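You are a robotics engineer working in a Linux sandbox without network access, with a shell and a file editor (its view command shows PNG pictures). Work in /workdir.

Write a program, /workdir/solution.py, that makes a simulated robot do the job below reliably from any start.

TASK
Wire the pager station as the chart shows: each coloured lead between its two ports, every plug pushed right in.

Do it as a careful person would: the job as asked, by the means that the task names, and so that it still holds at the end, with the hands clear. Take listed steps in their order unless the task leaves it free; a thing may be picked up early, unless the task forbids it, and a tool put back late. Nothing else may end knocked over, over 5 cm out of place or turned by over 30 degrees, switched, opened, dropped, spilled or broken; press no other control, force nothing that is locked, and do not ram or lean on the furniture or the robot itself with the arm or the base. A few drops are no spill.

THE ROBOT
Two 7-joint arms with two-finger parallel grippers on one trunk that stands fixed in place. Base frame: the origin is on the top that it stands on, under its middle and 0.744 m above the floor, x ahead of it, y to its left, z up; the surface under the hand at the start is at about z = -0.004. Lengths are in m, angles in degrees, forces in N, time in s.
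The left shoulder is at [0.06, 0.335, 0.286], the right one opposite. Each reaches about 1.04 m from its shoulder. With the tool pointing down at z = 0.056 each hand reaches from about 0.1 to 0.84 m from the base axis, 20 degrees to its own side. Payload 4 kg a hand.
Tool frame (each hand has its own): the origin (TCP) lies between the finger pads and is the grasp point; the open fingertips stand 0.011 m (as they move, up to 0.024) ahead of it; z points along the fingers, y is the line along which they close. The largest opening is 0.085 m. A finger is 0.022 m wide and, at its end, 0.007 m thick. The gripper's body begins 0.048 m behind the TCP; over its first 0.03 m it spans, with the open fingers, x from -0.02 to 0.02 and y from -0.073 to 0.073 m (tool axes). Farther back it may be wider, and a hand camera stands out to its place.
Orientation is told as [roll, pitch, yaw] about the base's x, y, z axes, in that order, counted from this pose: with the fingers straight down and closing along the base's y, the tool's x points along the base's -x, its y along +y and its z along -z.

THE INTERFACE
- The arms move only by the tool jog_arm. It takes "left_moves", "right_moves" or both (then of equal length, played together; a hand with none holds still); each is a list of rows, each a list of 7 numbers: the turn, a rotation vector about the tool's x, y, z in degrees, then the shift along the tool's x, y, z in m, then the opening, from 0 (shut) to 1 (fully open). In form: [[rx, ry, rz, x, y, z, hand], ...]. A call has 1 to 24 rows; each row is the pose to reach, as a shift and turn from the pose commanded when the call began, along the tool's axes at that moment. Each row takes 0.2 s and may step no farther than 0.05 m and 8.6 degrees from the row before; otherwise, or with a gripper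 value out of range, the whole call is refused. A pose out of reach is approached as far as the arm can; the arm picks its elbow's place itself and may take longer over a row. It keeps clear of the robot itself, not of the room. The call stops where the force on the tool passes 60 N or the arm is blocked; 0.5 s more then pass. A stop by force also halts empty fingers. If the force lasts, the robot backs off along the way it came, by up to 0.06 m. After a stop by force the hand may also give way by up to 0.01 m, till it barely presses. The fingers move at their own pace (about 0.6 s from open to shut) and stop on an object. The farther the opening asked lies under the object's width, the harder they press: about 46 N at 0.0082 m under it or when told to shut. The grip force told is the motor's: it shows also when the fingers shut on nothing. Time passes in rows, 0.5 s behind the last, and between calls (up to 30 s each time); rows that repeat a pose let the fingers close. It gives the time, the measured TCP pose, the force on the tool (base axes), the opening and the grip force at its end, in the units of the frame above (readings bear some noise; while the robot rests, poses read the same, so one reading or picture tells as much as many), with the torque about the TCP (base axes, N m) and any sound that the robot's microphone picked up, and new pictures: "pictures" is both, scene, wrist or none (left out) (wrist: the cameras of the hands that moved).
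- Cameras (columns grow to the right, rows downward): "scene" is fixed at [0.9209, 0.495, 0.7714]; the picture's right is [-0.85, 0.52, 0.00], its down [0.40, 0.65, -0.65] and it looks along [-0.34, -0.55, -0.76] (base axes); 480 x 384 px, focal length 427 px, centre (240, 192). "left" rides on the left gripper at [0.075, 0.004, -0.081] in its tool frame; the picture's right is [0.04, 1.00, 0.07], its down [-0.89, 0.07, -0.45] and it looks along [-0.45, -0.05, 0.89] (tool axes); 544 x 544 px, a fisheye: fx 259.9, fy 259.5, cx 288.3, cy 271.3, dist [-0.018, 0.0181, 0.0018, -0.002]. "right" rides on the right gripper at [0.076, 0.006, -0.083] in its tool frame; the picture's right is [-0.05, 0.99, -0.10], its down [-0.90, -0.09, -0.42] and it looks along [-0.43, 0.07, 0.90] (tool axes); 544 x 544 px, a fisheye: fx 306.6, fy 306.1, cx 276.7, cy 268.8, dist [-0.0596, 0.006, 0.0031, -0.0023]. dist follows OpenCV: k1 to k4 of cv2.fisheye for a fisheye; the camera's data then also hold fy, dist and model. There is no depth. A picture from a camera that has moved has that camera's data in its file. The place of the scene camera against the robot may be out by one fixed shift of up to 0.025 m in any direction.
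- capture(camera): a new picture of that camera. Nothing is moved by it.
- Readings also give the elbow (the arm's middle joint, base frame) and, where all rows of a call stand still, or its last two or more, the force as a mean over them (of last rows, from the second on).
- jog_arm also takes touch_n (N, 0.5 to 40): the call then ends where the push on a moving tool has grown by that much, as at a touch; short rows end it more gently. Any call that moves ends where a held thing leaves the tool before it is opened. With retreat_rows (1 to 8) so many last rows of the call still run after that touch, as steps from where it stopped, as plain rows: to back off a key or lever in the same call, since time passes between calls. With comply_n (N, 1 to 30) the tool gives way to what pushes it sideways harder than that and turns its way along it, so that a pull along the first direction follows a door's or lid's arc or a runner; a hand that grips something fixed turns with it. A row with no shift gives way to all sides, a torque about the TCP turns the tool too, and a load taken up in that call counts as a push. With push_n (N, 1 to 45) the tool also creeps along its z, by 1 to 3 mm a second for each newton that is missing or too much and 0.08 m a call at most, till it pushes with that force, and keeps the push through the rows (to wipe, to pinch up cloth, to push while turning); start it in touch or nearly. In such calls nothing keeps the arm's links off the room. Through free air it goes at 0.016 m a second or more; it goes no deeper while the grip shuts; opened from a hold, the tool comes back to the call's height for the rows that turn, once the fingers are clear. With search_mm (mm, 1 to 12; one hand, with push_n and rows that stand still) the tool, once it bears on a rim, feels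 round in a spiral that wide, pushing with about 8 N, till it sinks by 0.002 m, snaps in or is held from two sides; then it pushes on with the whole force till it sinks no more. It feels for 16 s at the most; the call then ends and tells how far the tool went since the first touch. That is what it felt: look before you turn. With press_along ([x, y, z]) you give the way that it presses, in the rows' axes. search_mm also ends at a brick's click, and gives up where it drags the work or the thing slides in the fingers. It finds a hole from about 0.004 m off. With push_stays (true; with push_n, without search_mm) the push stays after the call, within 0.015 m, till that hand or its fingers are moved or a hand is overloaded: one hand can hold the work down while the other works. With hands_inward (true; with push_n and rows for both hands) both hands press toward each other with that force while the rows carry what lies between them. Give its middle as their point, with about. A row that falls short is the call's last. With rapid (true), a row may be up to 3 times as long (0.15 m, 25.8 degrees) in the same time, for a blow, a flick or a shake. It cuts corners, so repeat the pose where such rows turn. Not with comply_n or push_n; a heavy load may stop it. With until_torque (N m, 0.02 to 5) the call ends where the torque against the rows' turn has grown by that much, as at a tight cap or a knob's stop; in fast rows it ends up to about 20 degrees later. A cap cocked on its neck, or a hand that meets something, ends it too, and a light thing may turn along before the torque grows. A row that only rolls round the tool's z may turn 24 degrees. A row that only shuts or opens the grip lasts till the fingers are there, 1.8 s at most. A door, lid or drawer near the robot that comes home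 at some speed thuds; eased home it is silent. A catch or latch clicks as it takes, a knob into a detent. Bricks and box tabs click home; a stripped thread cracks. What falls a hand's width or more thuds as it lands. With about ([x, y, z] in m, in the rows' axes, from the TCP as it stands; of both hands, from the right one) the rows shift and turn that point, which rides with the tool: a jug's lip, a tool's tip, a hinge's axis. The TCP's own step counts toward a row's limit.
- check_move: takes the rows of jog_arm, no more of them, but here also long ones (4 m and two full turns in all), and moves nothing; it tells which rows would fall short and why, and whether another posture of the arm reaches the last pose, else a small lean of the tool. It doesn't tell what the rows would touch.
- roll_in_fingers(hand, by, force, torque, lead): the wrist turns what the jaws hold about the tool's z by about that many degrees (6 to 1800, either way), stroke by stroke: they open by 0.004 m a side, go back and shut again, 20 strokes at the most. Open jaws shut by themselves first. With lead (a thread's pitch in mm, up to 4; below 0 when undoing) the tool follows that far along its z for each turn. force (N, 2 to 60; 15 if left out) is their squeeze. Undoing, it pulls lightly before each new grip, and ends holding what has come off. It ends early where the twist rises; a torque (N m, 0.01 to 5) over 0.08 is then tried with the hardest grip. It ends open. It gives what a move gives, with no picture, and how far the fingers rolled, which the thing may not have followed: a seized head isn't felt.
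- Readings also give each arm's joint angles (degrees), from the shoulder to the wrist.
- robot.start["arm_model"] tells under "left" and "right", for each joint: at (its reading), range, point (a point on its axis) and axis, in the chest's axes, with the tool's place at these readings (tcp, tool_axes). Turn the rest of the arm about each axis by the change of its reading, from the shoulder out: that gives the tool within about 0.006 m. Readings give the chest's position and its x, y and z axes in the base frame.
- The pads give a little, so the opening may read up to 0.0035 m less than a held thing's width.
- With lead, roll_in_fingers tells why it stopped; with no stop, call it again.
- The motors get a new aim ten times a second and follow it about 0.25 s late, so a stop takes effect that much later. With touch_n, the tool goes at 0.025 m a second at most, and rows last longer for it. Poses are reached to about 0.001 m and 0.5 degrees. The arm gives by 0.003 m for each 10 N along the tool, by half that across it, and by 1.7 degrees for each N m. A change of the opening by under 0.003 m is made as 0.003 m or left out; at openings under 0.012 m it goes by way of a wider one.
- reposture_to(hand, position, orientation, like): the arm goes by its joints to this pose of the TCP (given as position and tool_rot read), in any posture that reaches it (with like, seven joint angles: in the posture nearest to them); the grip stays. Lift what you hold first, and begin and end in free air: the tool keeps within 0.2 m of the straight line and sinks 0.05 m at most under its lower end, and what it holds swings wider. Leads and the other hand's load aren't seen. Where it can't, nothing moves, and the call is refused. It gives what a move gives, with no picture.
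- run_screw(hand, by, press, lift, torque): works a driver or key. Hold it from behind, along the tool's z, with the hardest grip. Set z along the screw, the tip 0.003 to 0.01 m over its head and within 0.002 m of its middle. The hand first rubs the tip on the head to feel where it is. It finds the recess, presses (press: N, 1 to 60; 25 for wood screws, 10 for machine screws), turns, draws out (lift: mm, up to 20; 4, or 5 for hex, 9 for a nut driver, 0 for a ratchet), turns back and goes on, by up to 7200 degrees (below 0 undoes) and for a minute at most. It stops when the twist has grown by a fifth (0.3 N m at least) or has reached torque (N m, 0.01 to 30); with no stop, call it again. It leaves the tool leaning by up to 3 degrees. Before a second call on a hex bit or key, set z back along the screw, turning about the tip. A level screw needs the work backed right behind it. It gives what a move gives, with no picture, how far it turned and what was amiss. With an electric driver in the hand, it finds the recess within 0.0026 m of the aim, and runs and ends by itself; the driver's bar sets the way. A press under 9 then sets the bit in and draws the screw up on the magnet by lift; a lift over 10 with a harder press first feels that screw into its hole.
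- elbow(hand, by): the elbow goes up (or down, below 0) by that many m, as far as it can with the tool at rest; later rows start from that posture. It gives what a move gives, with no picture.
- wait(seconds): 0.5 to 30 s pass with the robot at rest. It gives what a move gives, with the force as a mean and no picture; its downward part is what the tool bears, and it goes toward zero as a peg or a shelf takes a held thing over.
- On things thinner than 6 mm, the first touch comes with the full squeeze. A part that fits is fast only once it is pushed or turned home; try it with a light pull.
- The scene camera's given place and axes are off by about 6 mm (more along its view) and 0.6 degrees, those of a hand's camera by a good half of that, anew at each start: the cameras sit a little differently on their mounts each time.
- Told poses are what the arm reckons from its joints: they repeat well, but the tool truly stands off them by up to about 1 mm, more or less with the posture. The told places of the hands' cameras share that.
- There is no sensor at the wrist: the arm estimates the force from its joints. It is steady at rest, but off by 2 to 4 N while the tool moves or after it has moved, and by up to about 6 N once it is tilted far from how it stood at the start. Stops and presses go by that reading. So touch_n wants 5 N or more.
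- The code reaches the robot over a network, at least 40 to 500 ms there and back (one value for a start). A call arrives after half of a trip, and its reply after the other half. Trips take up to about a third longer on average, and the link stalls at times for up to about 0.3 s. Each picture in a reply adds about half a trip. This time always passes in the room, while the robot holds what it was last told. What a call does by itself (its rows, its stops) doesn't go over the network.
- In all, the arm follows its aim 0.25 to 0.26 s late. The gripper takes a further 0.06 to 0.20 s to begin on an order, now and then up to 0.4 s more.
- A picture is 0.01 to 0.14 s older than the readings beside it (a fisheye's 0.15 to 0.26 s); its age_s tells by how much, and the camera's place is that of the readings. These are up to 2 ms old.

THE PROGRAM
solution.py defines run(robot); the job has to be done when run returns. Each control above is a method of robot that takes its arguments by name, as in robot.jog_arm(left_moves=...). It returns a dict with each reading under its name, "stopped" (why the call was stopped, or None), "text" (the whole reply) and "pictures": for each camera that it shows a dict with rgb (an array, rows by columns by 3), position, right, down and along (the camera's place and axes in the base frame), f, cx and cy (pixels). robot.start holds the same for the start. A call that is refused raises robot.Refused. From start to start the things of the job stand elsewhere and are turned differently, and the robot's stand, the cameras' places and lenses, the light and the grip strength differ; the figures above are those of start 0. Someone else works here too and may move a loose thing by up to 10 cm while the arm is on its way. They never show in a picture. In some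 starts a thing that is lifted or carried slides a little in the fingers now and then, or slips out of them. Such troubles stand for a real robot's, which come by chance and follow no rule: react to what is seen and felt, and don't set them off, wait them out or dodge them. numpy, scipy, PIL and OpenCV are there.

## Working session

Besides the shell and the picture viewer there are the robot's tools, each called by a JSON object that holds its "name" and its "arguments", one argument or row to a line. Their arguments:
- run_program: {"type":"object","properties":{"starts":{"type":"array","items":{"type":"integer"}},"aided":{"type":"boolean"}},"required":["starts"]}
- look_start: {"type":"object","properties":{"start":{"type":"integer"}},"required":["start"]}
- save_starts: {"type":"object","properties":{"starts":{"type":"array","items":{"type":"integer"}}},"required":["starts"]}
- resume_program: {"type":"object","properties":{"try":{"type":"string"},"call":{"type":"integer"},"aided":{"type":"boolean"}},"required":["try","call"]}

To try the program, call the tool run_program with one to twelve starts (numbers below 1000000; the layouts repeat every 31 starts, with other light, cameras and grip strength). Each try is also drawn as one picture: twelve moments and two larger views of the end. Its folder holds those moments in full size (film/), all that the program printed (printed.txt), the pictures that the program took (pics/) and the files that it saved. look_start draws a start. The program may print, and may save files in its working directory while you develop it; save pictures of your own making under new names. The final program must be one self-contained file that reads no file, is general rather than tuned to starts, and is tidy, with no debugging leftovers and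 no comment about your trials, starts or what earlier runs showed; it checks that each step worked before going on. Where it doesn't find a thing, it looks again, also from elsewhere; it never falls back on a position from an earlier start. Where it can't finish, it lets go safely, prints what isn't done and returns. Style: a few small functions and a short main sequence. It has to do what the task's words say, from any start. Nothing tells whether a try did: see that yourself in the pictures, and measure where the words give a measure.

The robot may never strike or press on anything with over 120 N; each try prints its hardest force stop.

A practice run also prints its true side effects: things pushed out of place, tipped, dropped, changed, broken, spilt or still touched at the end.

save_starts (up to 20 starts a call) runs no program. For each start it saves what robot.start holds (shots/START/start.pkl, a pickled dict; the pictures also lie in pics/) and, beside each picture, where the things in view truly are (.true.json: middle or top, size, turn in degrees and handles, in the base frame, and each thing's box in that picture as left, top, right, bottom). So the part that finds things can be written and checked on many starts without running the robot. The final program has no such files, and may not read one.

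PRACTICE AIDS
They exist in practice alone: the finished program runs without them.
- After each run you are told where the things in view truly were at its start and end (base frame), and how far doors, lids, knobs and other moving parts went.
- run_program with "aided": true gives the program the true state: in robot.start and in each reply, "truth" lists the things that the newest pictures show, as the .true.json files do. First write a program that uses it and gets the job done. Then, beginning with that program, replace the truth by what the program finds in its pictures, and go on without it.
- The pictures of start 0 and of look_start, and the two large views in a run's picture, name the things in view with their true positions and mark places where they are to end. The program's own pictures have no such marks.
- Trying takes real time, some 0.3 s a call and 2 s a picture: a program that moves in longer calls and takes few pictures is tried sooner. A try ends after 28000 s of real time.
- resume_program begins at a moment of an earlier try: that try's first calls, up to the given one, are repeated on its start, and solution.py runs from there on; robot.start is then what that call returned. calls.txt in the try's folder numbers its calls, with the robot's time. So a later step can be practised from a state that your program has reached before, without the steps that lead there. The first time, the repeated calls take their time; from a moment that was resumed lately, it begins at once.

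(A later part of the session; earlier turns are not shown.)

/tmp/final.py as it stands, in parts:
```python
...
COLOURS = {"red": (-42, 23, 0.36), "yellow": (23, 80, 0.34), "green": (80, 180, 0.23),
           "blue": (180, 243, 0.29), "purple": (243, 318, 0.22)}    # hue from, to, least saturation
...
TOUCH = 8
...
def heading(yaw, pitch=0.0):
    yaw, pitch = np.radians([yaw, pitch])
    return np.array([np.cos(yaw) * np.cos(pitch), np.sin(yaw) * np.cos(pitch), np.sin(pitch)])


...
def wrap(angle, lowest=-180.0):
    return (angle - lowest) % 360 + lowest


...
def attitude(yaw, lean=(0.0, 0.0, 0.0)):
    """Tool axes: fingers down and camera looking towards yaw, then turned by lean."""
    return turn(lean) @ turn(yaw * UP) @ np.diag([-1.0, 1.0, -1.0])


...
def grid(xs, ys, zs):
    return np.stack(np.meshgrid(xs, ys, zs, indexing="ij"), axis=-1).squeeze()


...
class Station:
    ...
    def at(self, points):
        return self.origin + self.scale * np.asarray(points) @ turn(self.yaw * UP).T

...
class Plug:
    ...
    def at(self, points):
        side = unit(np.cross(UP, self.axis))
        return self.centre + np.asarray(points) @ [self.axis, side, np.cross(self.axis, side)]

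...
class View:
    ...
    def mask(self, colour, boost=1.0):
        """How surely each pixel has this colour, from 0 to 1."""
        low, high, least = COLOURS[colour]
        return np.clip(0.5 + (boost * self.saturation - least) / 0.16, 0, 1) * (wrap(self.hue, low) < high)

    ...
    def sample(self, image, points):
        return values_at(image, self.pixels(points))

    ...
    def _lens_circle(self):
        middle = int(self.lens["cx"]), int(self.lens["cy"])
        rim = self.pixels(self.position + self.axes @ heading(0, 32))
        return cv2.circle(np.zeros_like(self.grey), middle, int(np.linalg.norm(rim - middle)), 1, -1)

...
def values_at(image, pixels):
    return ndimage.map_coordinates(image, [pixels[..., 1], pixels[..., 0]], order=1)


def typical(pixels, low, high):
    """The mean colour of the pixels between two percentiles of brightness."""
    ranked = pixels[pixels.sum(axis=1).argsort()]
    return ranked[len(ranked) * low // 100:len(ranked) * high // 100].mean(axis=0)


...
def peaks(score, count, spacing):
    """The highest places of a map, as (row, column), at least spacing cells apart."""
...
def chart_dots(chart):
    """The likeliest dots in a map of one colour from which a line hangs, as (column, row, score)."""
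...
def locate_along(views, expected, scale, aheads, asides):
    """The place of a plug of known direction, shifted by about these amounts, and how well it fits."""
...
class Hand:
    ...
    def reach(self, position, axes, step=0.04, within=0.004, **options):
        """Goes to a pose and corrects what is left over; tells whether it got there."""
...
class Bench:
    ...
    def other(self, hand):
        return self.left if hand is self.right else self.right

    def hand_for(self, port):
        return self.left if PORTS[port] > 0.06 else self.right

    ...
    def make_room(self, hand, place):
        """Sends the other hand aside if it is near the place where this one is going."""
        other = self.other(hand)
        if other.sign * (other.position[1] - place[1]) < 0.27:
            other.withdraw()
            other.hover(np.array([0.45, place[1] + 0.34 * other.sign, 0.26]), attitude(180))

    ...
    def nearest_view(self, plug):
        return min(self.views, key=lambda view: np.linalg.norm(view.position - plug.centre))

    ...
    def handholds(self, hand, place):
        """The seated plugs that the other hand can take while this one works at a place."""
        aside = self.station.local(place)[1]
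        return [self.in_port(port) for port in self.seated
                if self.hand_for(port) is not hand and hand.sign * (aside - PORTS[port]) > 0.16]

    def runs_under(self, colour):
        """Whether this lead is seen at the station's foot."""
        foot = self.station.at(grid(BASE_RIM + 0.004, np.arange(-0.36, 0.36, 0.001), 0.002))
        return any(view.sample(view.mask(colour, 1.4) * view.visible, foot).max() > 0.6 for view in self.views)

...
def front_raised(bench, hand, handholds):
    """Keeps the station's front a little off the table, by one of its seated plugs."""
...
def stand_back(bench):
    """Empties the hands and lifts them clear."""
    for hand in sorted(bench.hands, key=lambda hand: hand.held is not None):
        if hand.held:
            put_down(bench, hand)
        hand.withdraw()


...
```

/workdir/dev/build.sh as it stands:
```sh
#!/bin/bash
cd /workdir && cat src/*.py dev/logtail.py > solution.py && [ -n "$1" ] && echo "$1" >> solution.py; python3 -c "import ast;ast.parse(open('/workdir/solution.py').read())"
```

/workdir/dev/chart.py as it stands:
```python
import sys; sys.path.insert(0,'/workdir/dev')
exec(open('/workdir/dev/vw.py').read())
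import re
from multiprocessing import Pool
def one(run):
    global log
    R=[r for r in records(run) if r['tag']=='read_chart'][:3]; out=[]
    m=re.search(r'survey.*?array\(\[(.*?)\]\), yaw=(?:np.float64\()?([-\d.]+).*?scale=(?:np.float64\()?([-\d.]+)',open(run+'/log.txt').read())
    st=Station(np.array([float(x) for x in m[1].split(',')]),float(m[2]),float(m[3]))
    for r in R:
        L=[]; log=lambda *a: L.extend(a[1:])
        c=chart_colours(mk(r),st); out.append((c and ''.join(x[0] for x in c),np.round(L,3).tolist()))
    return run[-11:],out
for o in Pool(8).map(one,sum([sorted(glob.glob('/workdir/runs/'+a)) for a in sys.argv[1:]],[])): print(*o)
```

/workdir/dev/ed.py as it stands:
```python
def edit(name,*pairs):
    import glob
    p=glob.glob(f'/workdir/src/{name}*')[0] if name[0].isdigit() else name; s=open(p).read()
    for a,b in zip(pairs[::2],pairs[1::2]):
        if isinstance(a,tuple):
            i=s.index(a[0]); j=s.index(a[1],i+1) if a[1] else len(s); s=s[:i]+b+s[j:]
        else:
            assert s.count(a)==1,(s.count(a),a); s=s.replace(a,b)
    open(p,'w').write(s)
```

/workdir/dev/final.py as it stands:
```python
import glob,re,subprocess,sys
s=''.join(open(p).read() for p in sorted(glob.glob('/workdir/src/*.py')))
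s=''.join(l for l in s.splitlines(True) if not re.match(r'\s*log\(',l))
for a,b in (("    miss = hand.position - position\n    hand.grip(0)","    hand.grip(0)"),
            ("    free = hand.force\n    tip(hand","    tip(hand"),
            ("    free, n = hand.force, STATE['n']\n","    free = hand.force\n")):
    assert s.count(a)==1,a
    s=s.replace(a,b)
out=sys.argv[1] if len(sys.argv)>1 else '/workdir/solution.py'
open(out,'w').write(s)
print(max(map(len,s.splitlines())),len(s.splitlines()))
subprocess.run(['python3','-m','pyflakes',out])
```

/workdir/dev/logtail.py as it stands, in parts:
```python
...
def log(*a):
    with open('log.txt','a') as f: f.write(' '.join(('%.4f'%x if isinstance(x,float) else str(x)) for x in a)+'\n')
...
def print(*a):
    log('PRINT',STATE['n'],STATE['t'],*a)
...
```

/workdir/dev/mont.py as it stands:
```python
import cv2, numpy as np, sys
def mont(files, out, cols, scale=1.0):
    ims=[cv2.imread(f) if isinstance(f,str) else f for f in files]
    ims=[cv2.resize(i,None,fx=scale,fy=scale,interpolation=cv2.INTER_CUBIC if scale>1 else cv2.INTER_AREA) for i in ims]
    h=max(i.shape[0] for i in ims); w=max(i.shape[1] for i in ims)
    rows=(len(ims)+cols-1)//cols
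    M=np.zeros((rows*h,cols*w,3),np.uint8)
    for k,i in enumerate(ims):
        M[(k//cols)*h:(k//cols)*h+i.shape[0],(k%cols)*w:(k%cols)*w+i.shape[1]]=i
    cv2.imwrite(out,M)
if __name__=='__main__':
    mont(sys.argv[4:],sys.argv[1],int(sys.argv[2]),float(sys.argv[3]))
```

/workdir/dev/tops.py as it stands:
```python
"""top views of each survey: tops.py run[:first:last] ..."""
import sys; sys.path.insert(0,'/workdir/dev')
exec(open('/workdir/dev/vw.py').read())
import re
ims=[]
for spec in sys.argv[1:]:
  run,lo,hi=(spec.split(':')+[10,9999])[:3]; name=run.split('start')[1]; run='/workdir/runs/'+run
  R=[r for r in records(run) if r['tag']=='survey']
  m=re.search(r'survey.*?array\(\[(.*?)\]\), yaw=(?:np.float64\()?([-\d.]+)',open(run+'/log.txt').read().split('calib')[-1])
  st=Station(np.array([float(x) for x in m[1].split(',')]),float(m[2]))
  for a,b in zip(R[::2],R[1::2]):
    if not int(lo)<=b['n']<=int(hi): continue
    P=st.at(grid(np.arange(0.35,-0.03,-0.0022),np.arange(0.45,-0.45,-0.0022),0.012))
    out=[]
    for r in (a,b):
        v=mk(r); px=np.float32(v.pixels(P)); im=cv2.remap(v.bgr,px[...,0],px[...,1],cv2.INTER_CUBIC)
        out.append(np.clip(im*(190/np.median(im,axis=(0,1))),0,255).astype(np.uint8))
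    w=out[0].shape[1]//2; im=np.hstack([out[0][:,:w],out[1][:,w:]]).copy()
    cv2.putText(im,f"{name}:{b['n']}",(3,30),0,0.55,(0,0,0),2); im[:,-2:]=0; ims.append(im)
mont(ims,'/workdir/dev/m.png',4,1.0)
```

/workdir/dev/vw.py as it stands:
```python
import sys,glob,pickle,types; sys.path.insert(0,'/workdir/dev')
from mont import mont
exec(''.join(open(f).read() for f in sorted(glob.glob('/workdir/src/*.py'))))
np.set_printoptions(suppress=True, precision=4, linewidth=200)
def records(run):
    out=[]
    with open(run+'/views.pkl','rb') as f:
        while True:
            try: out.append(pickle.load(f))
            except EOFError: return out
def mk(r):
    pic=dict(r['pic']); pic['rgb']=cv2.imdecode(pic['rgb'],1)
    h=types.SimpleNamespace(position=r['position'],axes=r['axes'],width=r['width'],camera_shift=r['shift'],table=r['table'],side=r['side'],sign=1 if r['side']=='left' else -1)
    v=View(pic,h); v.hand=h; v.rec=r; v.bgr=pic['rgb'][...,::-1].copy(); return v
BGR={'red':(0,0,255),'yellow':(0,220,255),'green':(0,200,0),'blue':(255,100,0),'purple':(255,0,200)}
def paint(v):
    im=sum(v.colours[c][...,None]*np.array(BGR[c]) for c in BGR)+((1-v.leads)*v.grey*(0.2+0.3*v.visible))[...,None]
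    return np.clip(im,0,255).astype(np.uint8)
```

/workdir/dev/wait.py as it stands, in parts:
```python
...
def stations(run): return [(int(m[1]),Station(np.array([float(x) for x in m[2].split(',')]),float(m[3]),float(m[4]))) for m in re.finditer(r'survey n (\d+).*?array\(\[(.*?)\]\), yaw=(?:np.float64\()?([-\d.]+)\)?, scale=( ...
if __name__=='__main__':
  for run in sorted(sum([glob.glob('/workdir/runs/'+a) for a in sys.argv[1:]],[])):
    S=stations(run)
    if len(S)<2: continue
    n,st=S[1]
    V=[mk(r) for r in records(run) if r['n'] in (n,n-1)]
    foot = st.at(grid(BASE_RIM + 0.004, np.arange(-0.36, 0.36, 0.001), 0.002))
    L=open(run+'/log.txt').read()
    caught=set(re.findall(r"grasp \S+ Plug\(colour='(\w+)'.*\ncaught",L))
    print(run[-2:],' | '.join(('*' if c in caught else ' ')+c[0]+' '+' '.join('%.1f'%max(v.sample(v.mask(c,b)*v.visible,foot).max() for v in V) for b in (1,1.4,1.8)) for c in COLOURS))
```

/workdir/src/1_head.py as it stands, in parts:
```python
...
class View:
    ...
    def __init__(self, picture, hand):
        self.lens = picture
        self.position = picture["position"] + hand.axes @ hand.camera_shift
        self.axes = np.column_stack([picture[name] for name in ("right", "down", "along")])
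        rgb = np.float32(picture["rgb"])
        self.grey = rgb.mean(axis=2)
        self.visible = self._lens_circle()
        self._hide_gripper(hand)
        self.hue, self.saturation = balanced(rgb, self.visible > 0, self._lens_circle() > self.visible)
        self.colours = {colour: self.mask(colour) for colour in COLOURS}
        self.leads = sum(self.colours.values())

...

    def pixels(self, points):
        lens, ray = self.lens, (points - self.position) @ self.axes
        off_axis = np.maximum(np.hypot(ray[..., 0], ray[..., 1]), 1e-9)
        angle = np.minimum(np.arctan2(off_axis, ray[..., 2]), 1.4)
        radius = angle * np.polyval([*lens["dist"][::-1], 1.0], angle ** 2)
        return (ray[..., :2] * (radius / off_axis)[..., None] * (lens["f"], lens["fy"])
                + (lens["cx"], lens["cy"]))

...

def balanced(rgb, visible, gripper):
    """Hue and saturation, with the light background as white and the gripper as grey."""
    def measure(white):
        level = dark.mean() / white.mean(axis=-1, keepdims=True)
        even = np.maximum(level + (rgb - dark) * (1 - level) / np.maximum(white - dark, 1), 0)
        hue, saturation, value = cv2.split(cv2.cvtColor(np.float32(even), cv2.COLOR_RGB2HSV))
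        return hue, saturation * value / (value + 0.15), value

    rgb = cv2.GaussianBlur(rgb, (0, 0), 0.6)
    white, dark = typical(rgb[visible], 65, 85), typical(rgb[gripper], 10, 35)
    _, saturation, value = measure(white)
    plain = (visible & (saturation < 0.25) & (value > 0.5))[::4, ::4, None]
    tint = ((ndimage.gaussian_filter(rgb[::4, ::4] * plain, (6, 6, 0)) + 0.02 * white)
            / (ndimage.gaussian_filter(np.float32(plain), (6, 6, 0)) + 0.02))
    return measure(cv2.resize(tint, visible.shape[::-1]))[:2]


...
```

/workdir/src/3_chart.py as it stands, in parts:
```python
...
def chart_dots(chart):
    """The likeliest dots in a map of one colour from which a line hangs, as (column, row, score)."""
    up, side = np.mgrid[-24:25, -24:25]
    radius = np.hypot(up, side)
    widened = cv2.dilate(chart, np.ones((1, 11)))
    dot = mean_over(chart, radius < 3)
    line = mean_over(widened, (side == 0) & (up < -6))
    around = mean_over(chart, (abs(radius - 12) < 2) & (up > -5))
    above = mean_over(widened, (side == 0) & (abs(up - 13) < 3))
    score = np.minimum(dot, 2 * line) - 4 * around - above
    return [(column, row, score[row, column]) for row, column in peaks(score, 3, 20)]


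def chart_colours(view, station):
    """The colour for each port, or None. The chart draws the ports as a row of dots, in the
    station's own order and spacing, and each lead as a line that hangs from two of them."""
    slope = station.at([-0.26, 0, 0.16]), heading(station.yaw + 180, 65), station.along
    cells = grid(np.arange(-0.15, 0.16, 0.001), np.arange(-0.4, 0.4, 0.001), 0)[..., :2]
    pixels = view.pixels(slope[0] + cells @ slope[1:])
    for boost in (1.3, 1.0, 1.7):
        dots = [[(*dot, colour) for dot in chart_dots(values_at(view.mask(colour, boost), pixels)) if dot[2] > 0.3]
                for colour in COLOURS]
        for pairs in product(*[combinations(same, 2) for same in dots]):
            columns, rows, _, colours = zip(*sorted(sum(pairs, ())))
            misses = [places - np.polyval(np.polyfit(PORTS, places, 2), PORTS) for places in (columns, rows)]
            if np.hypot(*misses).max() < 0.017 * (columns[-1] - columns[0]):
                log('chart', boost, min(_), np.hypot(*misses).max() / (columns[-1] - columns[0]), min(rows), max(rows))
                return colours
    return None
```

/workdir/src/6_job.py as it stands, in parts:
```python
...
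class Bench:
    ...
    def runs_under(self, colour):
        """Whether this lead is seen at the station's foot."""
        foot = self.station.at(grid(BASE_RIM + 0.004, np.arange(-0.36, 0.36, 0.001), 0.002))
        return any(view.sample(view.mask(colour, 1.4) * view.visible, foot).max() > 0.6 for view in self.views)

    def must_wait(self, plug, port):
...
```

View /workdir/dev/m.png

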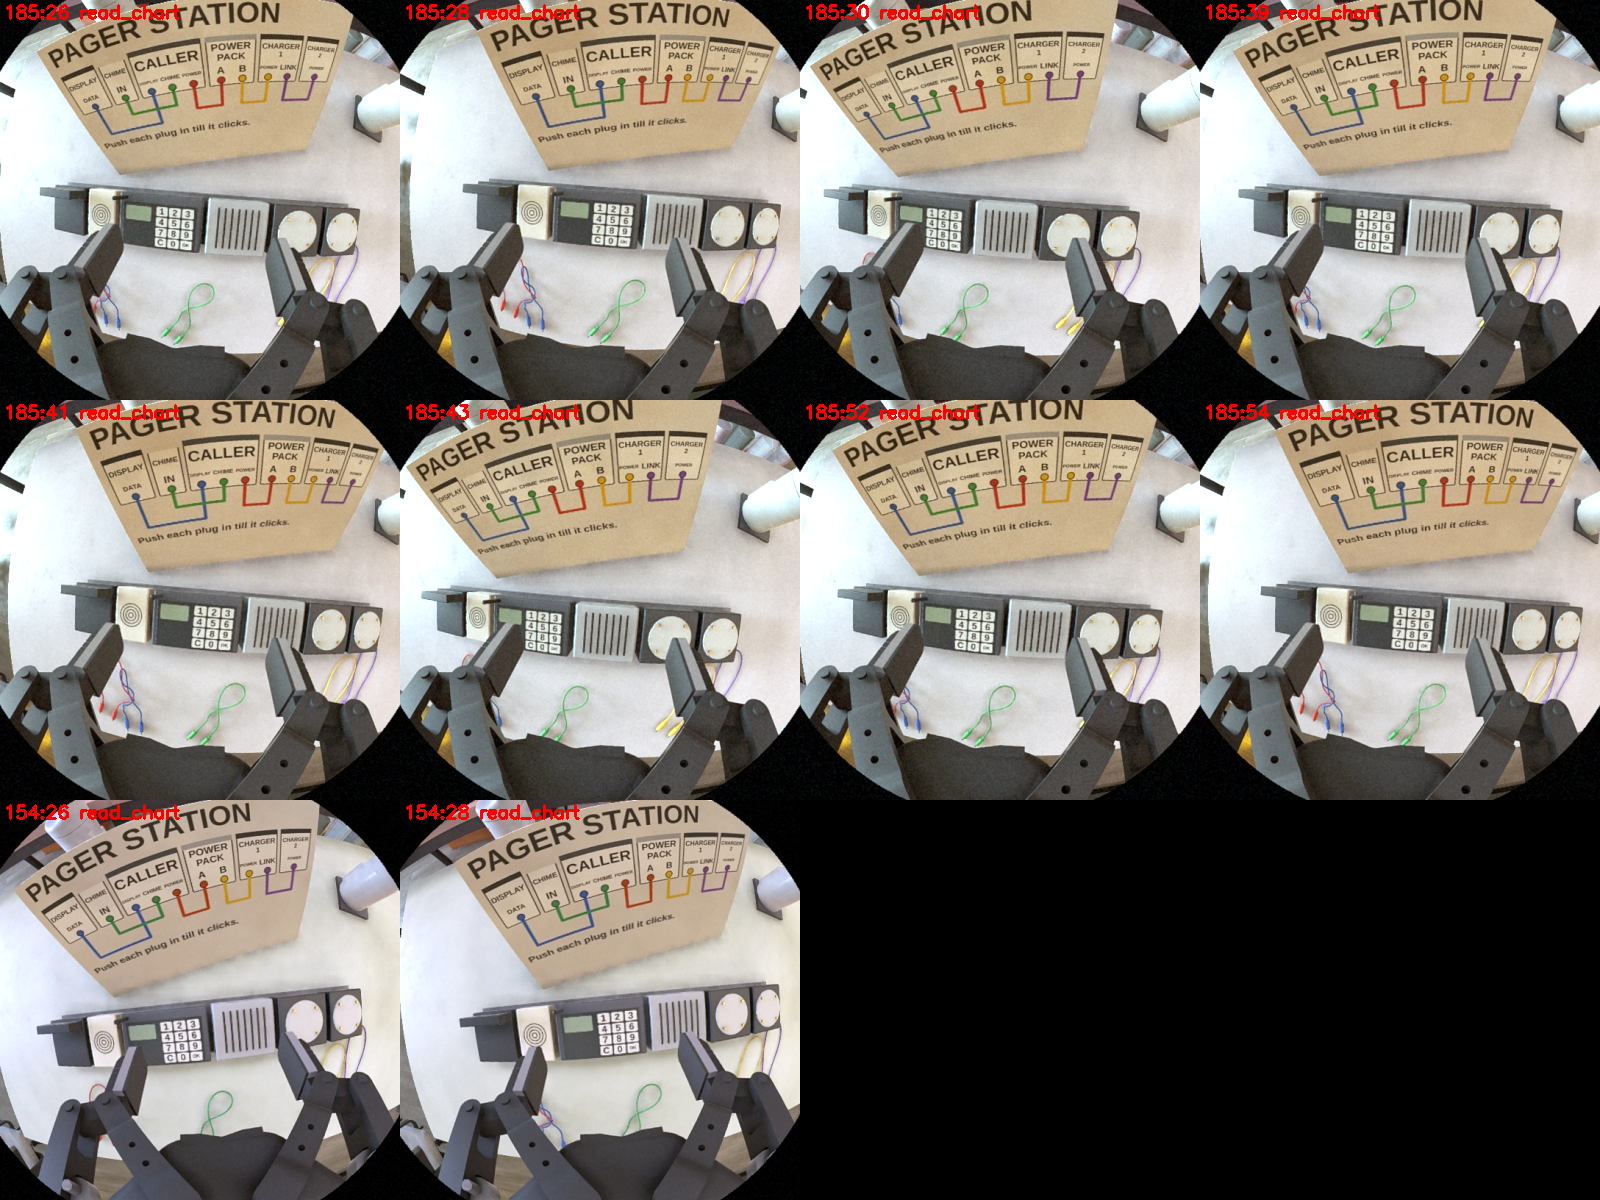

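```bash
cd /workdir && cat > dev/chartm.py <<'EOF'
import sys; sys.path.insert(0,'/workdir/dev')
exec(open('/workdir/dev/vw.py').read())
ims=[]
for run in sys.argv[1:]:
    for r in [r for r in records('/workdir/runs/'+run) if r['tag']=='read_chart'][:2]:
        v=mk(r); ims.append(paint(v)[:300])
mont(ims,'/workdir/dev/m.png',2,1.0)
EOF
python3 dev/chartm.py 028_start185 028_start154
```

```text
(no output)
```

View /workdir/dev/m.png

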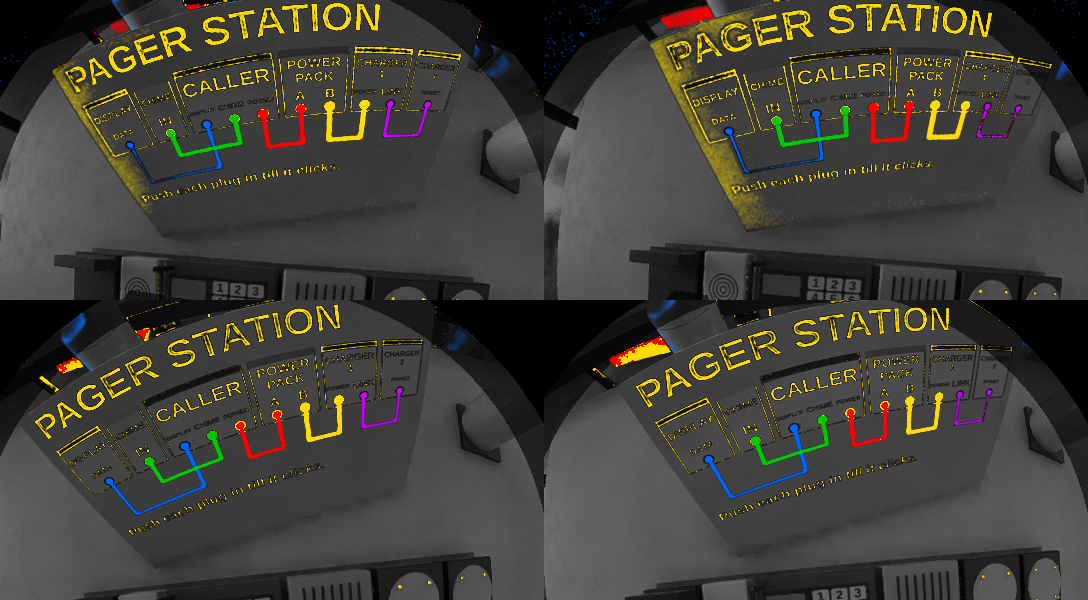

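```bash
cd /workdir && sed -i 's/\[:3\]; out/[:8]; out/' dev/chart.py && python3 dev/chart.py '02[4-8]*' > /tmp/old.txt; cd dev && python3 - <<'EOF'
from ed import edit
edit('1','''        rgb = np.float32(picture["rgb"])
        self.grey = rgb.mean(axis=2)
''','''        self.rgb = np.float32(picture["rgb"])
        self.grey = self.rgb.mean(axis=2)
''',
('        self.hue, self.saturation = balanced(rgb','    def pixels'),
'''        self.tints = balanced(self.rgb, self.visible > 0, self._lens_circle() > self.visible)
        self.colours = {colour: colour_map(self.tints, colour) for colour in COLOURS}
        self.leads = sum(self.colours.values())

''',
('def balanced','    def measure'),
'''def balanced(rgb, light_part, dark_part):
    """Hue and saturation, with one part of the picture taken as mostly white and one as grey."""
''',
'typical(rgb[visible], 65, 85), typical(rgb[gripper], 10, 35)','typical(rgb[light_part], 65, 85), typical(rgb[dark_part], 10, 35)',
'plain = (visible &','plain = (light_part &',
'''visible.shape[::-1]))[:2]
''','''light_part.shape[::-1]))[:2]


def colour_map(tints, colour, boost=1.0):
    """How surely each pixel has this colour, from 0 to 1."""
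    (hue, saturation), (low, high, least) = tints, COLOURS[colour]
    return np.clip(0.5 + (boost * saturation - least) / 0.16, 0, 1) * (wrap(hue, low) < high)
''')
edit('6','''        return any(view.sample(view.mask(colour, 1.4) * view.visible, foot).max() > 0.6 for view in self.views)
''','''        return any(view.sample(colour_map(view.tints, colour, 1.4) * view.visible, foot).max() > 0.6
                   for view in self.views)
''')
edit('3','''    return [(column, row, score[row, column]) for row, column in peaks(score, 3, 20)]
''','''    return [(column, row, score[row, column]) for row, column in peaks(score, 3, 20) if score[row, column] > 0.3]


def chart_tints(view, station):
    """Hue and saturation of the chart, which leans behind the station, as seen square on."""
    slope = heading(station.yaw + 180, 65), station.along
    cells = grid(np.arange(-0.15, 0.16, 0.001), np.arange(-0.4, 0.4, 0.001), 0)[..., :2]
    pixels = view.pixels(station.at([-0.26, 0, 0.16]) + cells @ slope)
    grey, paper = values_at(view.grey, pixels), np.all(abs(cells) < (0.1, 0.27), axis=-1)
    ink = paper & (grey <= np.percentile(grey[paper], 8))
    return balanced(cv2.remap(view.rgb, np.float32(pixels), None, cv2.INTER_LINEAR), paper, ink)
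''',
('    slope = station.at([-0.26','        for pairs'),
'''    tints = chart_tints(view, station)
    for boost in (1.3, 1.0, 1.7):
        dots = [[(*dot, colour) for dot in chart_dots(colour_map(tints, colour, boost))] for colour in COLOURS]
''')
EOF
cd ..; python3 dev/chart.py '02[4-8]*' > /tmp/new.txt; paste -d'\n' /tmp/old.txt /tmp/new.txt | sed "s/'bgbgrryypp'/OK/g" | awk '{printf "%s%s", $0, (NR%2? "  ||  ":"\n")}' | sed 's/, [0-9]*\.0, [0-9]*\.0\]/]/g' | cut -c1-330
```

```text
024_start71 [(OK, [1.3, 0.847, 0.01])]  ||  024_start71 [(OK, [1.3, 1.0, 0.011])]
024_start74 [(OK, [1.3, 1.0, 0.003])]  ||  024_start74 [(OK, [1.3, 1.0, 0.005])]
024_start76 [(OK, [1.3, 0.996, 0.004])]  ||  024_start76 [(OK, [1.3, 1.0, 0.004])]
024_start79 [(OK, [1.3, 0.921, 0.006])]  ||  024_start79 [(OK, [1.3, 1.0, 0.004])]
024_start81 [(OK, [1.3, 0.997, 0.003])]  ||  024_start81 [(OK, [1.3, 1.0, 0.003])]
024_start86 [(OK, [1.3, 0.66, 0.004]), (OK, [1.7, 0.487, 0.004]), (OK, [1.3, 0.91, 0.004])]  ||  024_start86 [(OK, [1.3, 0.878, 0.007]), (OK, [1.7, 0.577, 0.006]), (OK, [1.3, 0.993, 0.006])]
024_start87 [(OK, [1.3, 0.852, 0.006])]  ||  024_start87 [(OK, [1.3, 1.0, 0.004])]
024_start88 [(OK, [1.3, 0.967, 0.007])]  ||  024_start88 [(OK, [1.3, 1.0, 0.004])]
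024_start90 [(OK, [1.3, 0.999, 0.003])]  ||  024_start90 [(OK, [1.3, 1.0, 0.005])]
024_start92 [(OK, [1.3, 0.832, 0.01])]  ||  024_start92 [(OK, [1.3, 1.0, 0.005])]
024_start94 [(OK, [1.3, 0.981, 0.003]), (OK, [1.7, 0.979, 0.008]), (OK, [1.3, 0.997, 0.005]), (OK, [1.3, 0.981, 0.006]), (OK, [1.7, 0.974, 0.005]), (OK, [1.3, 0.986, 0.004]), (OK, [1.3, 0.969, 0.005]), (OK, [1.7, 0.971, 0.005])]  ||  024_start94 [(OK, [1.3, 1.0, 0.006]), (OK, [1.3, 1.0, 0.005]), (OK, [1.3, 1.0, 0.005]), (OK, [1.
024_start95 [(OK, [1.3, 0.838, 0.004])]  ||  024_start95 [(OK, [1.3, 1.0, 0.004])]
025_start27 [(OK, [1.3, 0.977, 0.004])]  ||  025_start27 [(OK, [1.3, 1.0, 0.004])]
025_start86 [(OK, [1.3, 0.603, 0.005])]  ||  025_start86 [(OK, [1.3, 0.909, 0.006])]
26_start100 [(OK, [1.3, 0.907, 0.007])]  ||  26_start100 [(OK, [1.3, 1.0, 0.005])]
26_start101 [(OK, [1.3, 0.855, 0.007])]  ||  26_start101 [(OK, [1.3, 1.0, 0.003])]
26_start102 [(OK, [1.3, 0.99, 0.004])]  ||  26_start102 [(OK, [1.3, 1.0, 0.005])]
26_start103 [(OK, [1.3, 0.998, 0.005])]  ||  26_start103 [(OK, [1.3, 1.0, 0.004])]
26_start104 [(OK, [1.3, 0.998, 0.005])]  ||  26_start104 [(OK, [1.3, 1.0, 0.003])]
26_start105 [(OK, [1.3, 1.0, 0.004])]  ||  26_start105 [(OK, [1.3, 1.0, 0.004])]
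26_start106 [(OK, [1.3, 0.974, 0.007])]  ||  26_start106 [(OK, [1.3, 1.0, 0.006])]
26_start107 [(OK, [1.3, 0.992, 0.004])]  ||  26_start107 [(OK, [1.3, 1.0, 0.002])]
26_start108 [(OK, [1.3, 0.985, 0.003])]  ||  26_start108 [(OK, [1.3, 1.0, 0.004])]
26_start109 [(OK, [1.3, 0.915, 0.007])]  ||  26_start109 [(OK, [1.3, 1.0, 0.005])]
26_start110 [(OK, [1.3, 0.818, 0.007])]  ||  26_start110 [(OK, [1.3, 1.0, 0.014])]
26_start111 [(OK, [1.3, 0.855, 0.008])]  ||  26_start111 [(OK, [1.3, 0.997, 0.011])]
27_start112 [(OK, [1.3, 0.999, 0.002])]  ||  27_start112 [(OK, [1.3, 1.0, 0.004])]
27_start113 [(OK, [1.3, 0.996, 0.004])]  ||  27_start113 [(OK, [1.3, 1.0, 0.003])]
27_start114 [(OK, [1.3, 0.968, 0.008])]  ||  27_start114 [(OK, [1.3, 1.0, 0.004])]
27_start115 [(OK, [1.3, 0.601, 0.007])]  ||  27_start115 [(OK, [1.3, 1.0, 0.011])]
27_start116 [(OK, [1.3, 0.978, 0.004])]  ||  27_start116 [(OK, [1.3, 1.0, 0.004])]
27_start117 [(OK, [1.3, 0.983, 0.004])]  ||  27_start117 [(OK, [1.3, 1.0, 0.004])]
27_start118 [(OK, [1.3, 0.937, 0.007])]  ||  27_start118 [(OK, [1.3, 1.0, 0.005])]
27_start119 [(OK, [1.3, 0.886, 0.006])]  ||  27_start119 [(OK, [1.3, 1.0, 0.004])]
27_start120 [(OK, [1.3, 0.995, 0.005])]  ||  27_start120 [(OK, [1.3, 1.0, 0.002])]
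27_start121 [(OK, [1.3, 0.997, 0.004])]  ||  27_start121 [(OK, [1.3, 1.0, 0.003])]
27_start122 [(OK, [1.3, 0.976, 0.004])]  ||  27_start122 [(OK, [1.3, 1.0, 0.003])]
27_start123 [(OK, [1.3, 0.823, 0.007])]  ||  27_start123 [(OK, [1.3, 1.0, 0.011])]
28_start124 [(OK, [1.3, 1.0, 0.004])]  ||  28_start124 [(OK, [1.3, 1.0, 0.003])]
28_start125 [(OK, [1.3, 0.972, 0.005])]  ||  28_start125 [(OK, [1.3, 1.0, 0.006])]
28_start126 [(OK, [1.3, 0.978, 0.004])]  ||  28_start126 [(OK, [1.3, 1.0, 0.005])]
28_start127 [(OK, [1.3, 0.993, 0.004])]  ||  28_start127 [(OK, [1.3, 0.968, 0.005])]
28_start128 [(OK, [1.3, 0.86, 0.006])]  ||  28_start128 [(OK, [1.3, 1.0, 0.003])]
28_start129 [(OK, [1.3, 0.995, 0.002])]  ||  28_start129 [(OK, [1.3, 1.0, 0.002])]
28_start130 [(OK, [1.3, 0.987, 0.003])]  ||  28_start130 [(OK, [1.3, 1.0, 0.002])]
28_start131 [(OK, [1.3, 0.963, 0.004])]  ||  28_start131 [(OK, [1.3, 1.0, 0.003])]
28_start132 [(OK, [1.3, 0.897, 0.007])]  ||  28_start132 [(OK, [1.3, 1.0, 0.004])]
28_start133 [(OK, [1.3, 0.813, 0.009])]  ||  28_start133 [(OK, [1.3, 0.997, 0.004])]
28_start154 [(None, []), (OK, [1.0, 0.699, 0.009])]  ||  28_start154 [(OK, [1.3, 0.991, 0.006]), (OK, [1.3, 0.967, 0.008])]
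28_start185 [(None, []), (None, []), (None, []), (None, []), (None, []), (None, []), (None, []), (OK, [1.0, 0.587, 0.009])]  ||  28_start185 [(OK, [1.3, 0.838, 0.008]), (OK, [1.3, 0.695, 0.007]), (OK, [1.3, 0.896, 0.011]), (OK, [1.3, 0.915, 0.008]), (OK, [1.3, 0.702, 0.007]), (OK, [1.3, 0.741, 0.009]), (OK, [1.3, 0.891, 0.009]),
```

```bash
cd /workdir && sed -i 's/< 0.017 \* (columns/< 0.024 * (columns/' src/3_chart.py && grep -E "waiting|choose|caught|PRINT|tipped|lowered" runs/028_start126/log.txt | cut -c1-150 | head -32; grep -E "^(37[0-4]) " runs/028_start124/moves.txt | cut -c1-330; grep -E "^(25[2-5]) " runs/028_start154/moves.txt | cut -c1-330; python3 dev/tops.py 028_start126:30:160
```

```text
waiting [4, 5]
==== choose (Plug(colour='purple', centre=array([0.591 , 0.2319, 0.0019]), axis=array([0.866, 0.5  , 0.   ])), 8) cpu 2.2
caught [0.0895 0.1524 0.0465] [-1.7 -3.   0.2]
PRINT 40 109.7000 Looking again: a lead is caught, and the station cannot be tipped yet.
waiting [4, 5]
==== choose (Plug(colour='purple', centre=array([0.614 , 0.1989, 0.0019]), axis=array([0.866, 0.5  , 0.   ])), 8) cpu 1.9
caught [0.1201 0.1257 0.0817] [-1.6 -1.5  0.1]
PRINT 59 161.1000 Looking again: a lead is caught, and the station cannot be tipped yet.
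waiting [4, 5]
==== choose (Plug(colour='yellow', centre=array([0.729 , 0.2479, 0.0019]), axis=array([ 0.9848, -0.1736,  0.    ])), 7) cpu 2.0
waiting [6]
==== choose (Plug(colour='yellow', centre=array([0.7036, 0.2469, 0.0019]), axis=array([ 0.9848, -0.1736,  0.    ])), 6) cpu 0.3
waiting []
==== choose (Plug(colour='purple', centre=array([0.5941, 0.2315, 0.0019]), axis=array([0.766 , 0.6428, 0.    ])), 8) cpu 1.4
caught [0.102  0.1568 0.0555] [-3.1 -1.8 -1.1]
PRINT 145 392.9000 Looking again: a lead is caught, and the station cannot be tipped yet.
waiting []
==== choose (Plug(colour='blue', centre=array([ 0.6258, -0.0767,  0.0019]), axis=array([ 0.866, -0.5  ,  0.   ])), 2) cpu 1.8
caught [ 0.1209 -0.1323  0.0525] [-2.2  1.5 -3.4]
tipped [0.0086 0.1574 0.0673] [  7.8  -1.9 -15.3]
lowered [0.015  0.1577 0.054 ] [ -1.7   3.  -11.4]
waiting []
==== choose (Plug(colour='blue', centre=array([ 0.6658, -0.0557,  0.0019]), axis=array([ 0.766 , -0.6428,  0.    ])), 0) cpu 0.3
waiting []
==== choose (Plug(colour='purple', centre=array([0.6011, 0.2345, 0.0019]), axis=array([0.6428, 0.766 , 0.    ])), 8) cpu 1.0
caught [0.1147 0.1588 0.0697] [-3.6 -1.9 -3. ]
tipped [ 0.008  -0.1405  0.0673] [ 10.4   0.2 -13. ]
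lowered [ 0.015  -0.1405  0.0523] [ 1.3  0.  -1.2]
waiting []
==== choose (Plug(colour='purple', centre=array([0.6964, 0.2646, 0.0019]), axis=array([0.9397, 0.342 , 0.    ])), 9) cpu 0.4
waiting []
==== choose (Plug(colour='red', centre=array([ 0.6785, -0.2962,  0.0019]), axis=array([ 0.9397, -0.342 ,  0.    ])), 4) cpu 1.1
370 t=858.9 l n=3 [0.6027 0.2768 0.0915] err=[-0.4 -0.6 -0.1] [0.2, 0.0, 90.0] F=[-0.5 -0.3 -0.9] w=0.0853 J=[ -5  46 -18  82  16  55  72]  ['stops so far: 1']
371 t=859.8 l n=1 [0.6028 0.277  0.092 ] err=[0.1 0.2 0.5] [0.0, 0.0, 90.0] F=[-0.3 -0.7 -0.8] w=0.0853 J=[ -5  46 -18  82  16  55  72] {'pictures': 'wrist'} ['stops so far: 1']
372 t=862.7 l n=1 [0.6039 0.3002 0.0956] err=[0.1 0.7 0. ] [0.0, 0.0, 90.7] F=[ 0.7  0.8 -0.9] w=0.0215 J=[ -7  45 -18  82  16  55  74]  ['stops so far: 1']
373 t=865.7 l n=2 [0.6032 0.299  0.0401] err=[-0.6 -0.5 -0.5] [0.0, 0.0, 90.7] F=[1.1 1.5 1.2] w=0.0212 J=[ -6  50 -17  84  18  48  73] {'touch_n': 8} ['stops so far: 1']
374 t=867.9 l n=5 [0.6094 0.2996 0.0274] err=[5.6 0.1 6.8] [-0.9, 0.1, 90.8] F=[ 0.5  0.5 -1.2] w=0.0215 J=[ -6  51 -17  84  18  46  72] {'touch_n': 8} ['stops so far: 1', "stopped in row 5 (left hand): the force on the tool changed by as much as was asked; the commanded pose now lies on the row's line, as far along as th"]
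252 t=652.3 r n=12 [ 0.6811 -0.2141  0.4675] err=[-1.8 -0.8  0.5] [0.3, -26.2, 14.4] F=[-2.6  1.5  1.4] w=0.0104 J=[ -9  32 -45  46  27  82 172] {'touch_n': 8} 
253 t=657.9 r n=24 [ 0.6703 -0.3435  0.4791] err=[ 0.2  0.3 -0.1] [3.6, 23.7, -159.5] F=[-2.4  1.7  1.6] w=0.0104 J=[-12  28 -16  44   3  86  19]  
254 t=658.9 r n=2 [ 0.6702 -0.3484  0.4789] err=[ 0.5  0.8 -0.8] [-0.1, 24.1, -167.5] F=[-0.8  1.6  0.4] w=0.0104 J=[-12  28 -15  44   2  86  13]  
255 t=663.0 r n=18 [ 0.6113 -0.2839  0.248 ] err=[ 3.4 -3.4 14.7] [-0.1, 1.4, -167.6] F=[-2.2 -0.4  1.5] w=0.0 J=[ -2  36 -12  68   7  75   3]  ['heard: thud', 'stopped in row 18 (right hand): the held thing left the tool; the commanded pose is now the measured one']
```

View /workdir/dev/m.png

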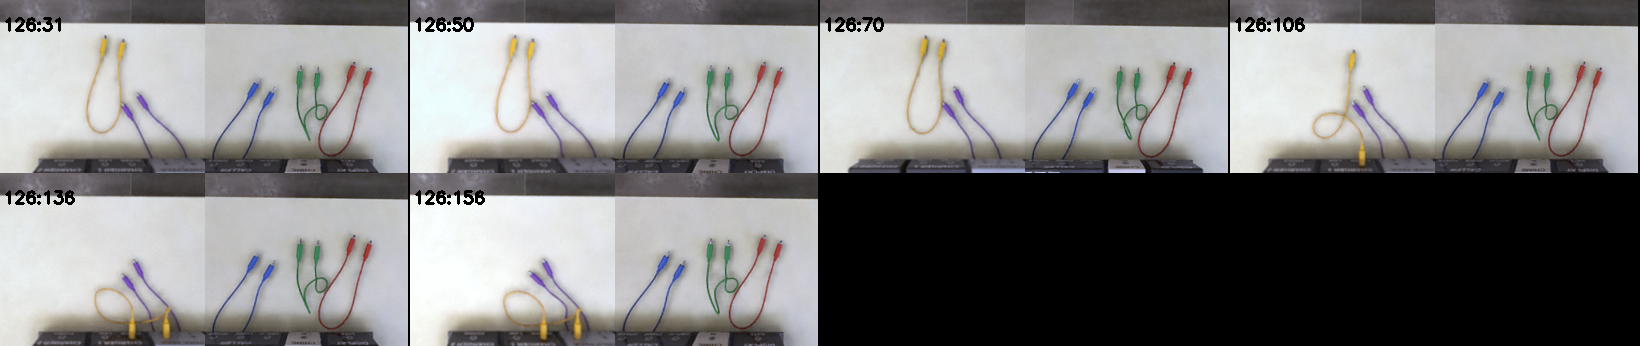

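```bash
cd /workdir && grep -n "0.024 \* (columns" src/3_chart.py; cat > dev/under.py <<'EOF'
import sys; sys.path.insert(0,'/workdir/dev')
exec(open('/workdir/dev/vw.py').read())
import re
from multiprocessing import Pool
def one(run):
    L=open(run+'/log.txt').read()
    head=L[:L.index('==== choose')]
    m=list(re.finditer(r'survey n (\d+).*?array\(\[(.*?)\]\), yaw=(?:np.float64\()?([-\d.]+).*?scale=(?:np.float64\()?([-\d.]+)',head))[-1]
    st=Station(np.array([float(x) for x in m[2].split(',')]),float(m[3]),float(m[4])); n=int(m[1])
    V=[mk(r) for r in records(run) if n-1<=r['n']<=n]
    caught=set(); c=None
    for l in L.split('\n'):
        if l.startswith('===='): c=re.search(r"colour='(\w+)",l)[1]
        if l.startswith('caught'): caught.add(c)
    out=[]
    for c in COLOURS:
        vals=[max(v.sample(colour_map(v.tints,c,1.4)*v.visible,st.at(grid(x,np.arange(-.36,.36,.001),.002))).max() for v in V) for x in (0.0055,0.0085,0.0115,0.0145,0.0175,0.022)]
        if c in caught or max(vals)>0.6: out.append(f"{c[0]}{'*' if c in caught else ' '}"+''.join(str(min(9,int(10*x))) for x in vals))
    return run[-3:],out
for r,o in Pool(8).map(one,sum([sorted(glob.glob('/workdir/runs/'+a)) for a in sys.argv[1:]],[])):
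    if o: print(r,' | '.join(o))
EOF
python3 dev/under.py '02[678]*'
```

```text
49:            if np.hypot(*misses).max() < 0.024 * (columns[-1] - columns[0]):
101 y 029999 | b*999999 | p*999999
102 y*999999 | b 999999 | p 999999
103 g*999999
104 r 000007
105 y 999999 | b*999999 | p*999999
106 y 000059 | b*999999
107 r 999999 | y 999999 | b*999999
108 r 965879
109 r 069969 | y 999999
110 r 999999 | y 999999 | g*999989
111 r 999999 | y*999999 | g*999999
112 y*999999 | g 007899 | p*899999
113 p 000069
114 y*999999 | g 018998
115 g 000999 | b*999999 | p 000009
116 r 399999 | y 006999
117 r 000039 | y*999999
118 g 999899 | b 356777 | p 046688
119 b*999999
120 r 089999 | g*999999 | p 999999
121 y 999999 | b*599999
122 b*999999
123 r*000000 | p 002799
124 y*999999 | p 999999
125 y*999999 | g 998987
126 r 999999 | b*001221 | p*000111
128 y*999999 | b 457999 | p 003879
129 y 999999
132 y 009999 | b*999999 | p*999999
133 y*999999 | b 999999 | p 999999
154 p 038897
185 p 279997
```

```bash
cd /workdir && cat > /tmp/t.py <<'EOF'
import sys; sys.path.insert(0,'/workdir/dev')
exec(open('/workdir/dev/vw.py').read())
V=[mk(r) for r in records('/workdir/runs/028_start126') if 30<=r['n']<=31]
mont([x[60:360] for v in V for x in (v.bgr,paint(v))],'/workdir/dev/m.png',2,1.2)
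EOF
python3 /tmp/t.py
```

```text
(no output)
```

View /workdir/dev/m.png

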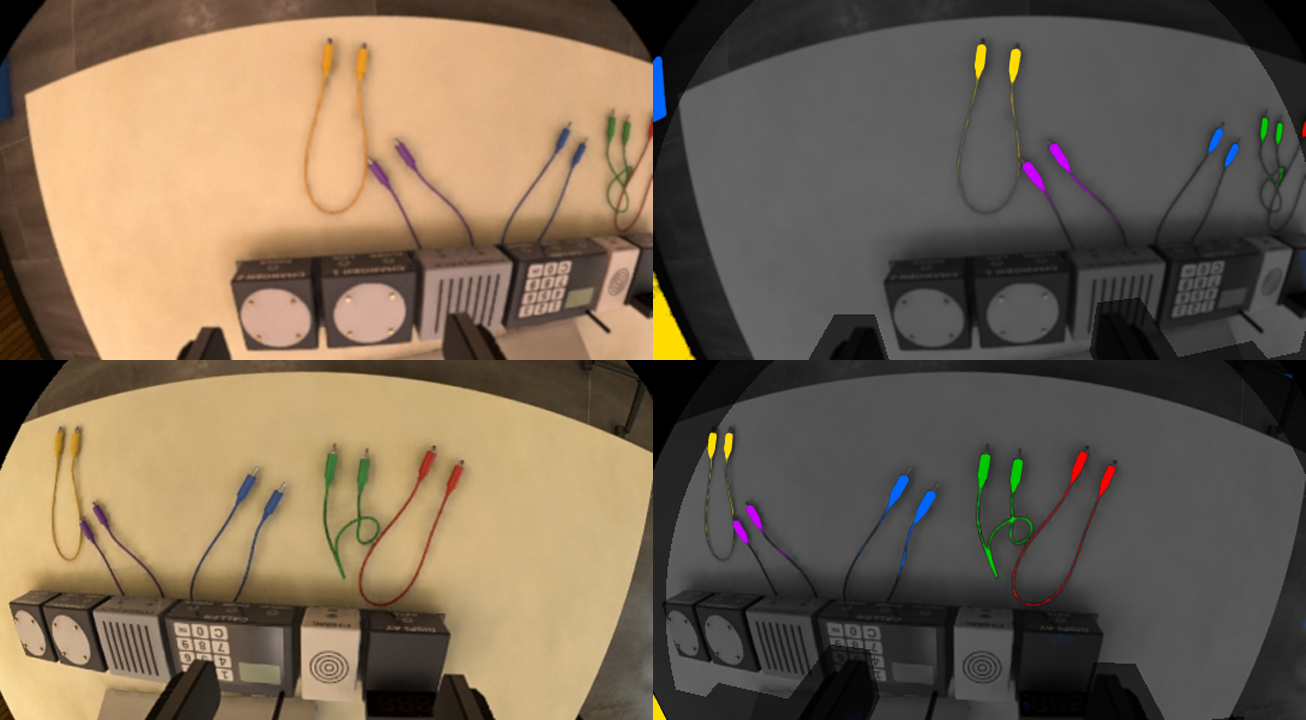

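```bash
cd /workdir/dev && python3 - <<'EOF'
from ed import edit
edit('6','''        self.laid = {} ''','''        self.pinned = set()     # leads that were felt to lie under the station
        self.laid = {} ''',
'''        return self.runs_under(plug.colour) and not self.handholds(self.hand_for(port), plug.centre)
''','''        under = plug.colour in self.pinned or self.runs_under(plug.colour)
        return under and not self.handholds(self.hand_for(port), plug.centre)
''',
'''        with front_raised(bench, bench.other(hand), bench.handholds(hand, hand.position)):
            free = hand.reach(aloft, axes, touch_n=TOUCH)
''','''        bench.pinned.add(colour)
        with front_raised(bench, bench.other(hand), bench.handholds(hand, hand.position)):
            free = hand.reach(aloft, axes, touch_n=TOUCH)
''',
'''lead is still caught")
''','''lead is still caught")
    bench.pinned.discard(colour)
''',
'''        return max(view.sample(view.colours[plug.colour], plug.at(body + (0, aside, 0))).mean()
                   for view in [self.nearest_view(plug)] for aside in (-0.003, 0, 0.003))
''','''        view = self.nearest_view(plug)
        return max(view.sample(view.colours[plug.colour], plug.at(body + (0, aside, 0))).mean()
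                   for aside in (-0.003, 0, 0.003))
''',
'''        self.make_room(hand, station.origin)
        for ahead''','''        self.make_room(hand, station.origin)
        axes = attitude(station.yaw, 25 * station.along)
        for ahead''',
'''0.32]), attitude(station.yaw, 25 * station.along))''','''0.32]), axes)''',
'''            plug, fit = locate_along(views, Plug(rough.colour, centre, -self.station.outward), self.station.scale,
''','''            expected = Plug(rough.colour, centre, -self.station.outward)
            plug, fit = locate_along(views, expected, self.station.scale,
''',
'''            print(f"Looking again: {trouble}.")
    stand_back(bench)
''','''            print(f"Looking again: {trouble}.")
    with suppress(Setback, robot.Refused):
        stand_back(bench)
''')
edit('3','''    return [(column, row, score[row, column]) for row, column in peaks(score, 3, 20) if score[row, column] > 0.3]
''','''    return [(column, row) for row, column in peaks(score, 3, 20) if score[row, column] > 0.3]
''','as (column, row, score)','as (column, row)',
'columns, rows, _, colours','columns, rows, colours',
"boost, min(_), ","boost, ")
EOF
cd ..; python3 dev/final.py /tmp/final.py; awk 'length>110{print FNR": "$0}' /tmp/final.py; python3 dev/chart.py '028*' | cut -c1-120
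```

```text
111 1143
302:         light = sum(view.sample(view.grey * view.visible, plane) / white for view, white in zip(views, whites))
389:         dots = [[(*dot, colour) for dot in chart_dots(colour_map(tints, colour, boost))] for colour in COLOURS]
548:         return Plug(self.held.colour, self.position + self.axes @ self.held.centre, self.axes @ self.held.axis)
28_start124 [('bgbgrryypp', [1.3, 0.003, 133.0, 148.0])]
28_start125 [('bgbgrryypp', [1.3, 0.006, 166.0, 190.0])]
28_start126 [('bgbgrryypp', [1.3, 0.005, 130.0, 173.0])]
28_start127 [('bgbgrryypp', [1.3, 0.005, 155.0, 213.0])]
28_start128 [('bgbgrryypp', [1.3, 0.003, 132.0, 163.0])]
28_start129 [('bgbgrryypp', [1.3, 0.002, 122.0, 139.0])]
28_start130 [('bgbgrryypp', [1.3, 0.002, 134.0, 145.0])]
28_start131 [('bgbgrryypp', [1.3, 0.003, 131.0, 188.0])]
28_start132 [('bgbgrryypp', [1.3, 0.004, 126.0, 172.0])]
28_start133 [('bgbgrryypp', [1.3, 0.004, 184.0, 191.0])]
28_start154 [('bgbgrryypp', [1.3, 0.006, 134.0, 211.0]), ('bgbgrryypp', [1.3, 0.008, 135.0, 210.0])]
28_start185 [('bgbgrryypp', [1.3, 0.008, 130.0, 203.0]), ('bgbgrryypp', [1.3, 0.007, 130.0, 202.0]), ('bgbgrryypp', [1.3
python3.13: No module named pyflakes
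```

```bash
cd /workdir/dev && grep -n "pinned" ../src/6_job.py && python3 - <<'EOF'
from ed import edit
edit('2','''        light = sum(view.sample(view.grey * view.visible, plane) / white for view, white in zip(views, whites))
''','''        light = sum(view.sample(view.grey * view.visible, plane) / white
                    for view, white in zip(views, whites))
''')
edit('3','''        dots = [[(*dot, colour) for dot in chart_dots(colour_map(tints, colour, boost))] for colour in COLOURS]
''','''        dots = [[(*dot, colour) for dot in chart_dots(colour_map(tints, colour, boost))]
                for colour in COLOURS]
''')
edit('5','''        return Plug(self.held.colour, self.position + self.axes @ self.held.centre, self.axes @ self.held.axis)
''','''        held = self.held
        return Plug(held.colour, self.position + self.axes @ held.centre, self.axes @ held.axis)
''')
EOF
cd ..; sed -i '/pyflakes/d' dev/final.py; python3 dev/final.py /tmp/final.py; dev/build.sh "ROUNDS=35"; tail -1 solution.py
```

```text
11:        self.pinned = set()     # leads that were felt to lie under the station
161:        under = plug.colour in self.pinned or self.runs_under(plug.colour)
327:        bench.pinned.add(colour)
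333:    bench.pinned.discard(colour)
109 1146
ROUNDS=35
```

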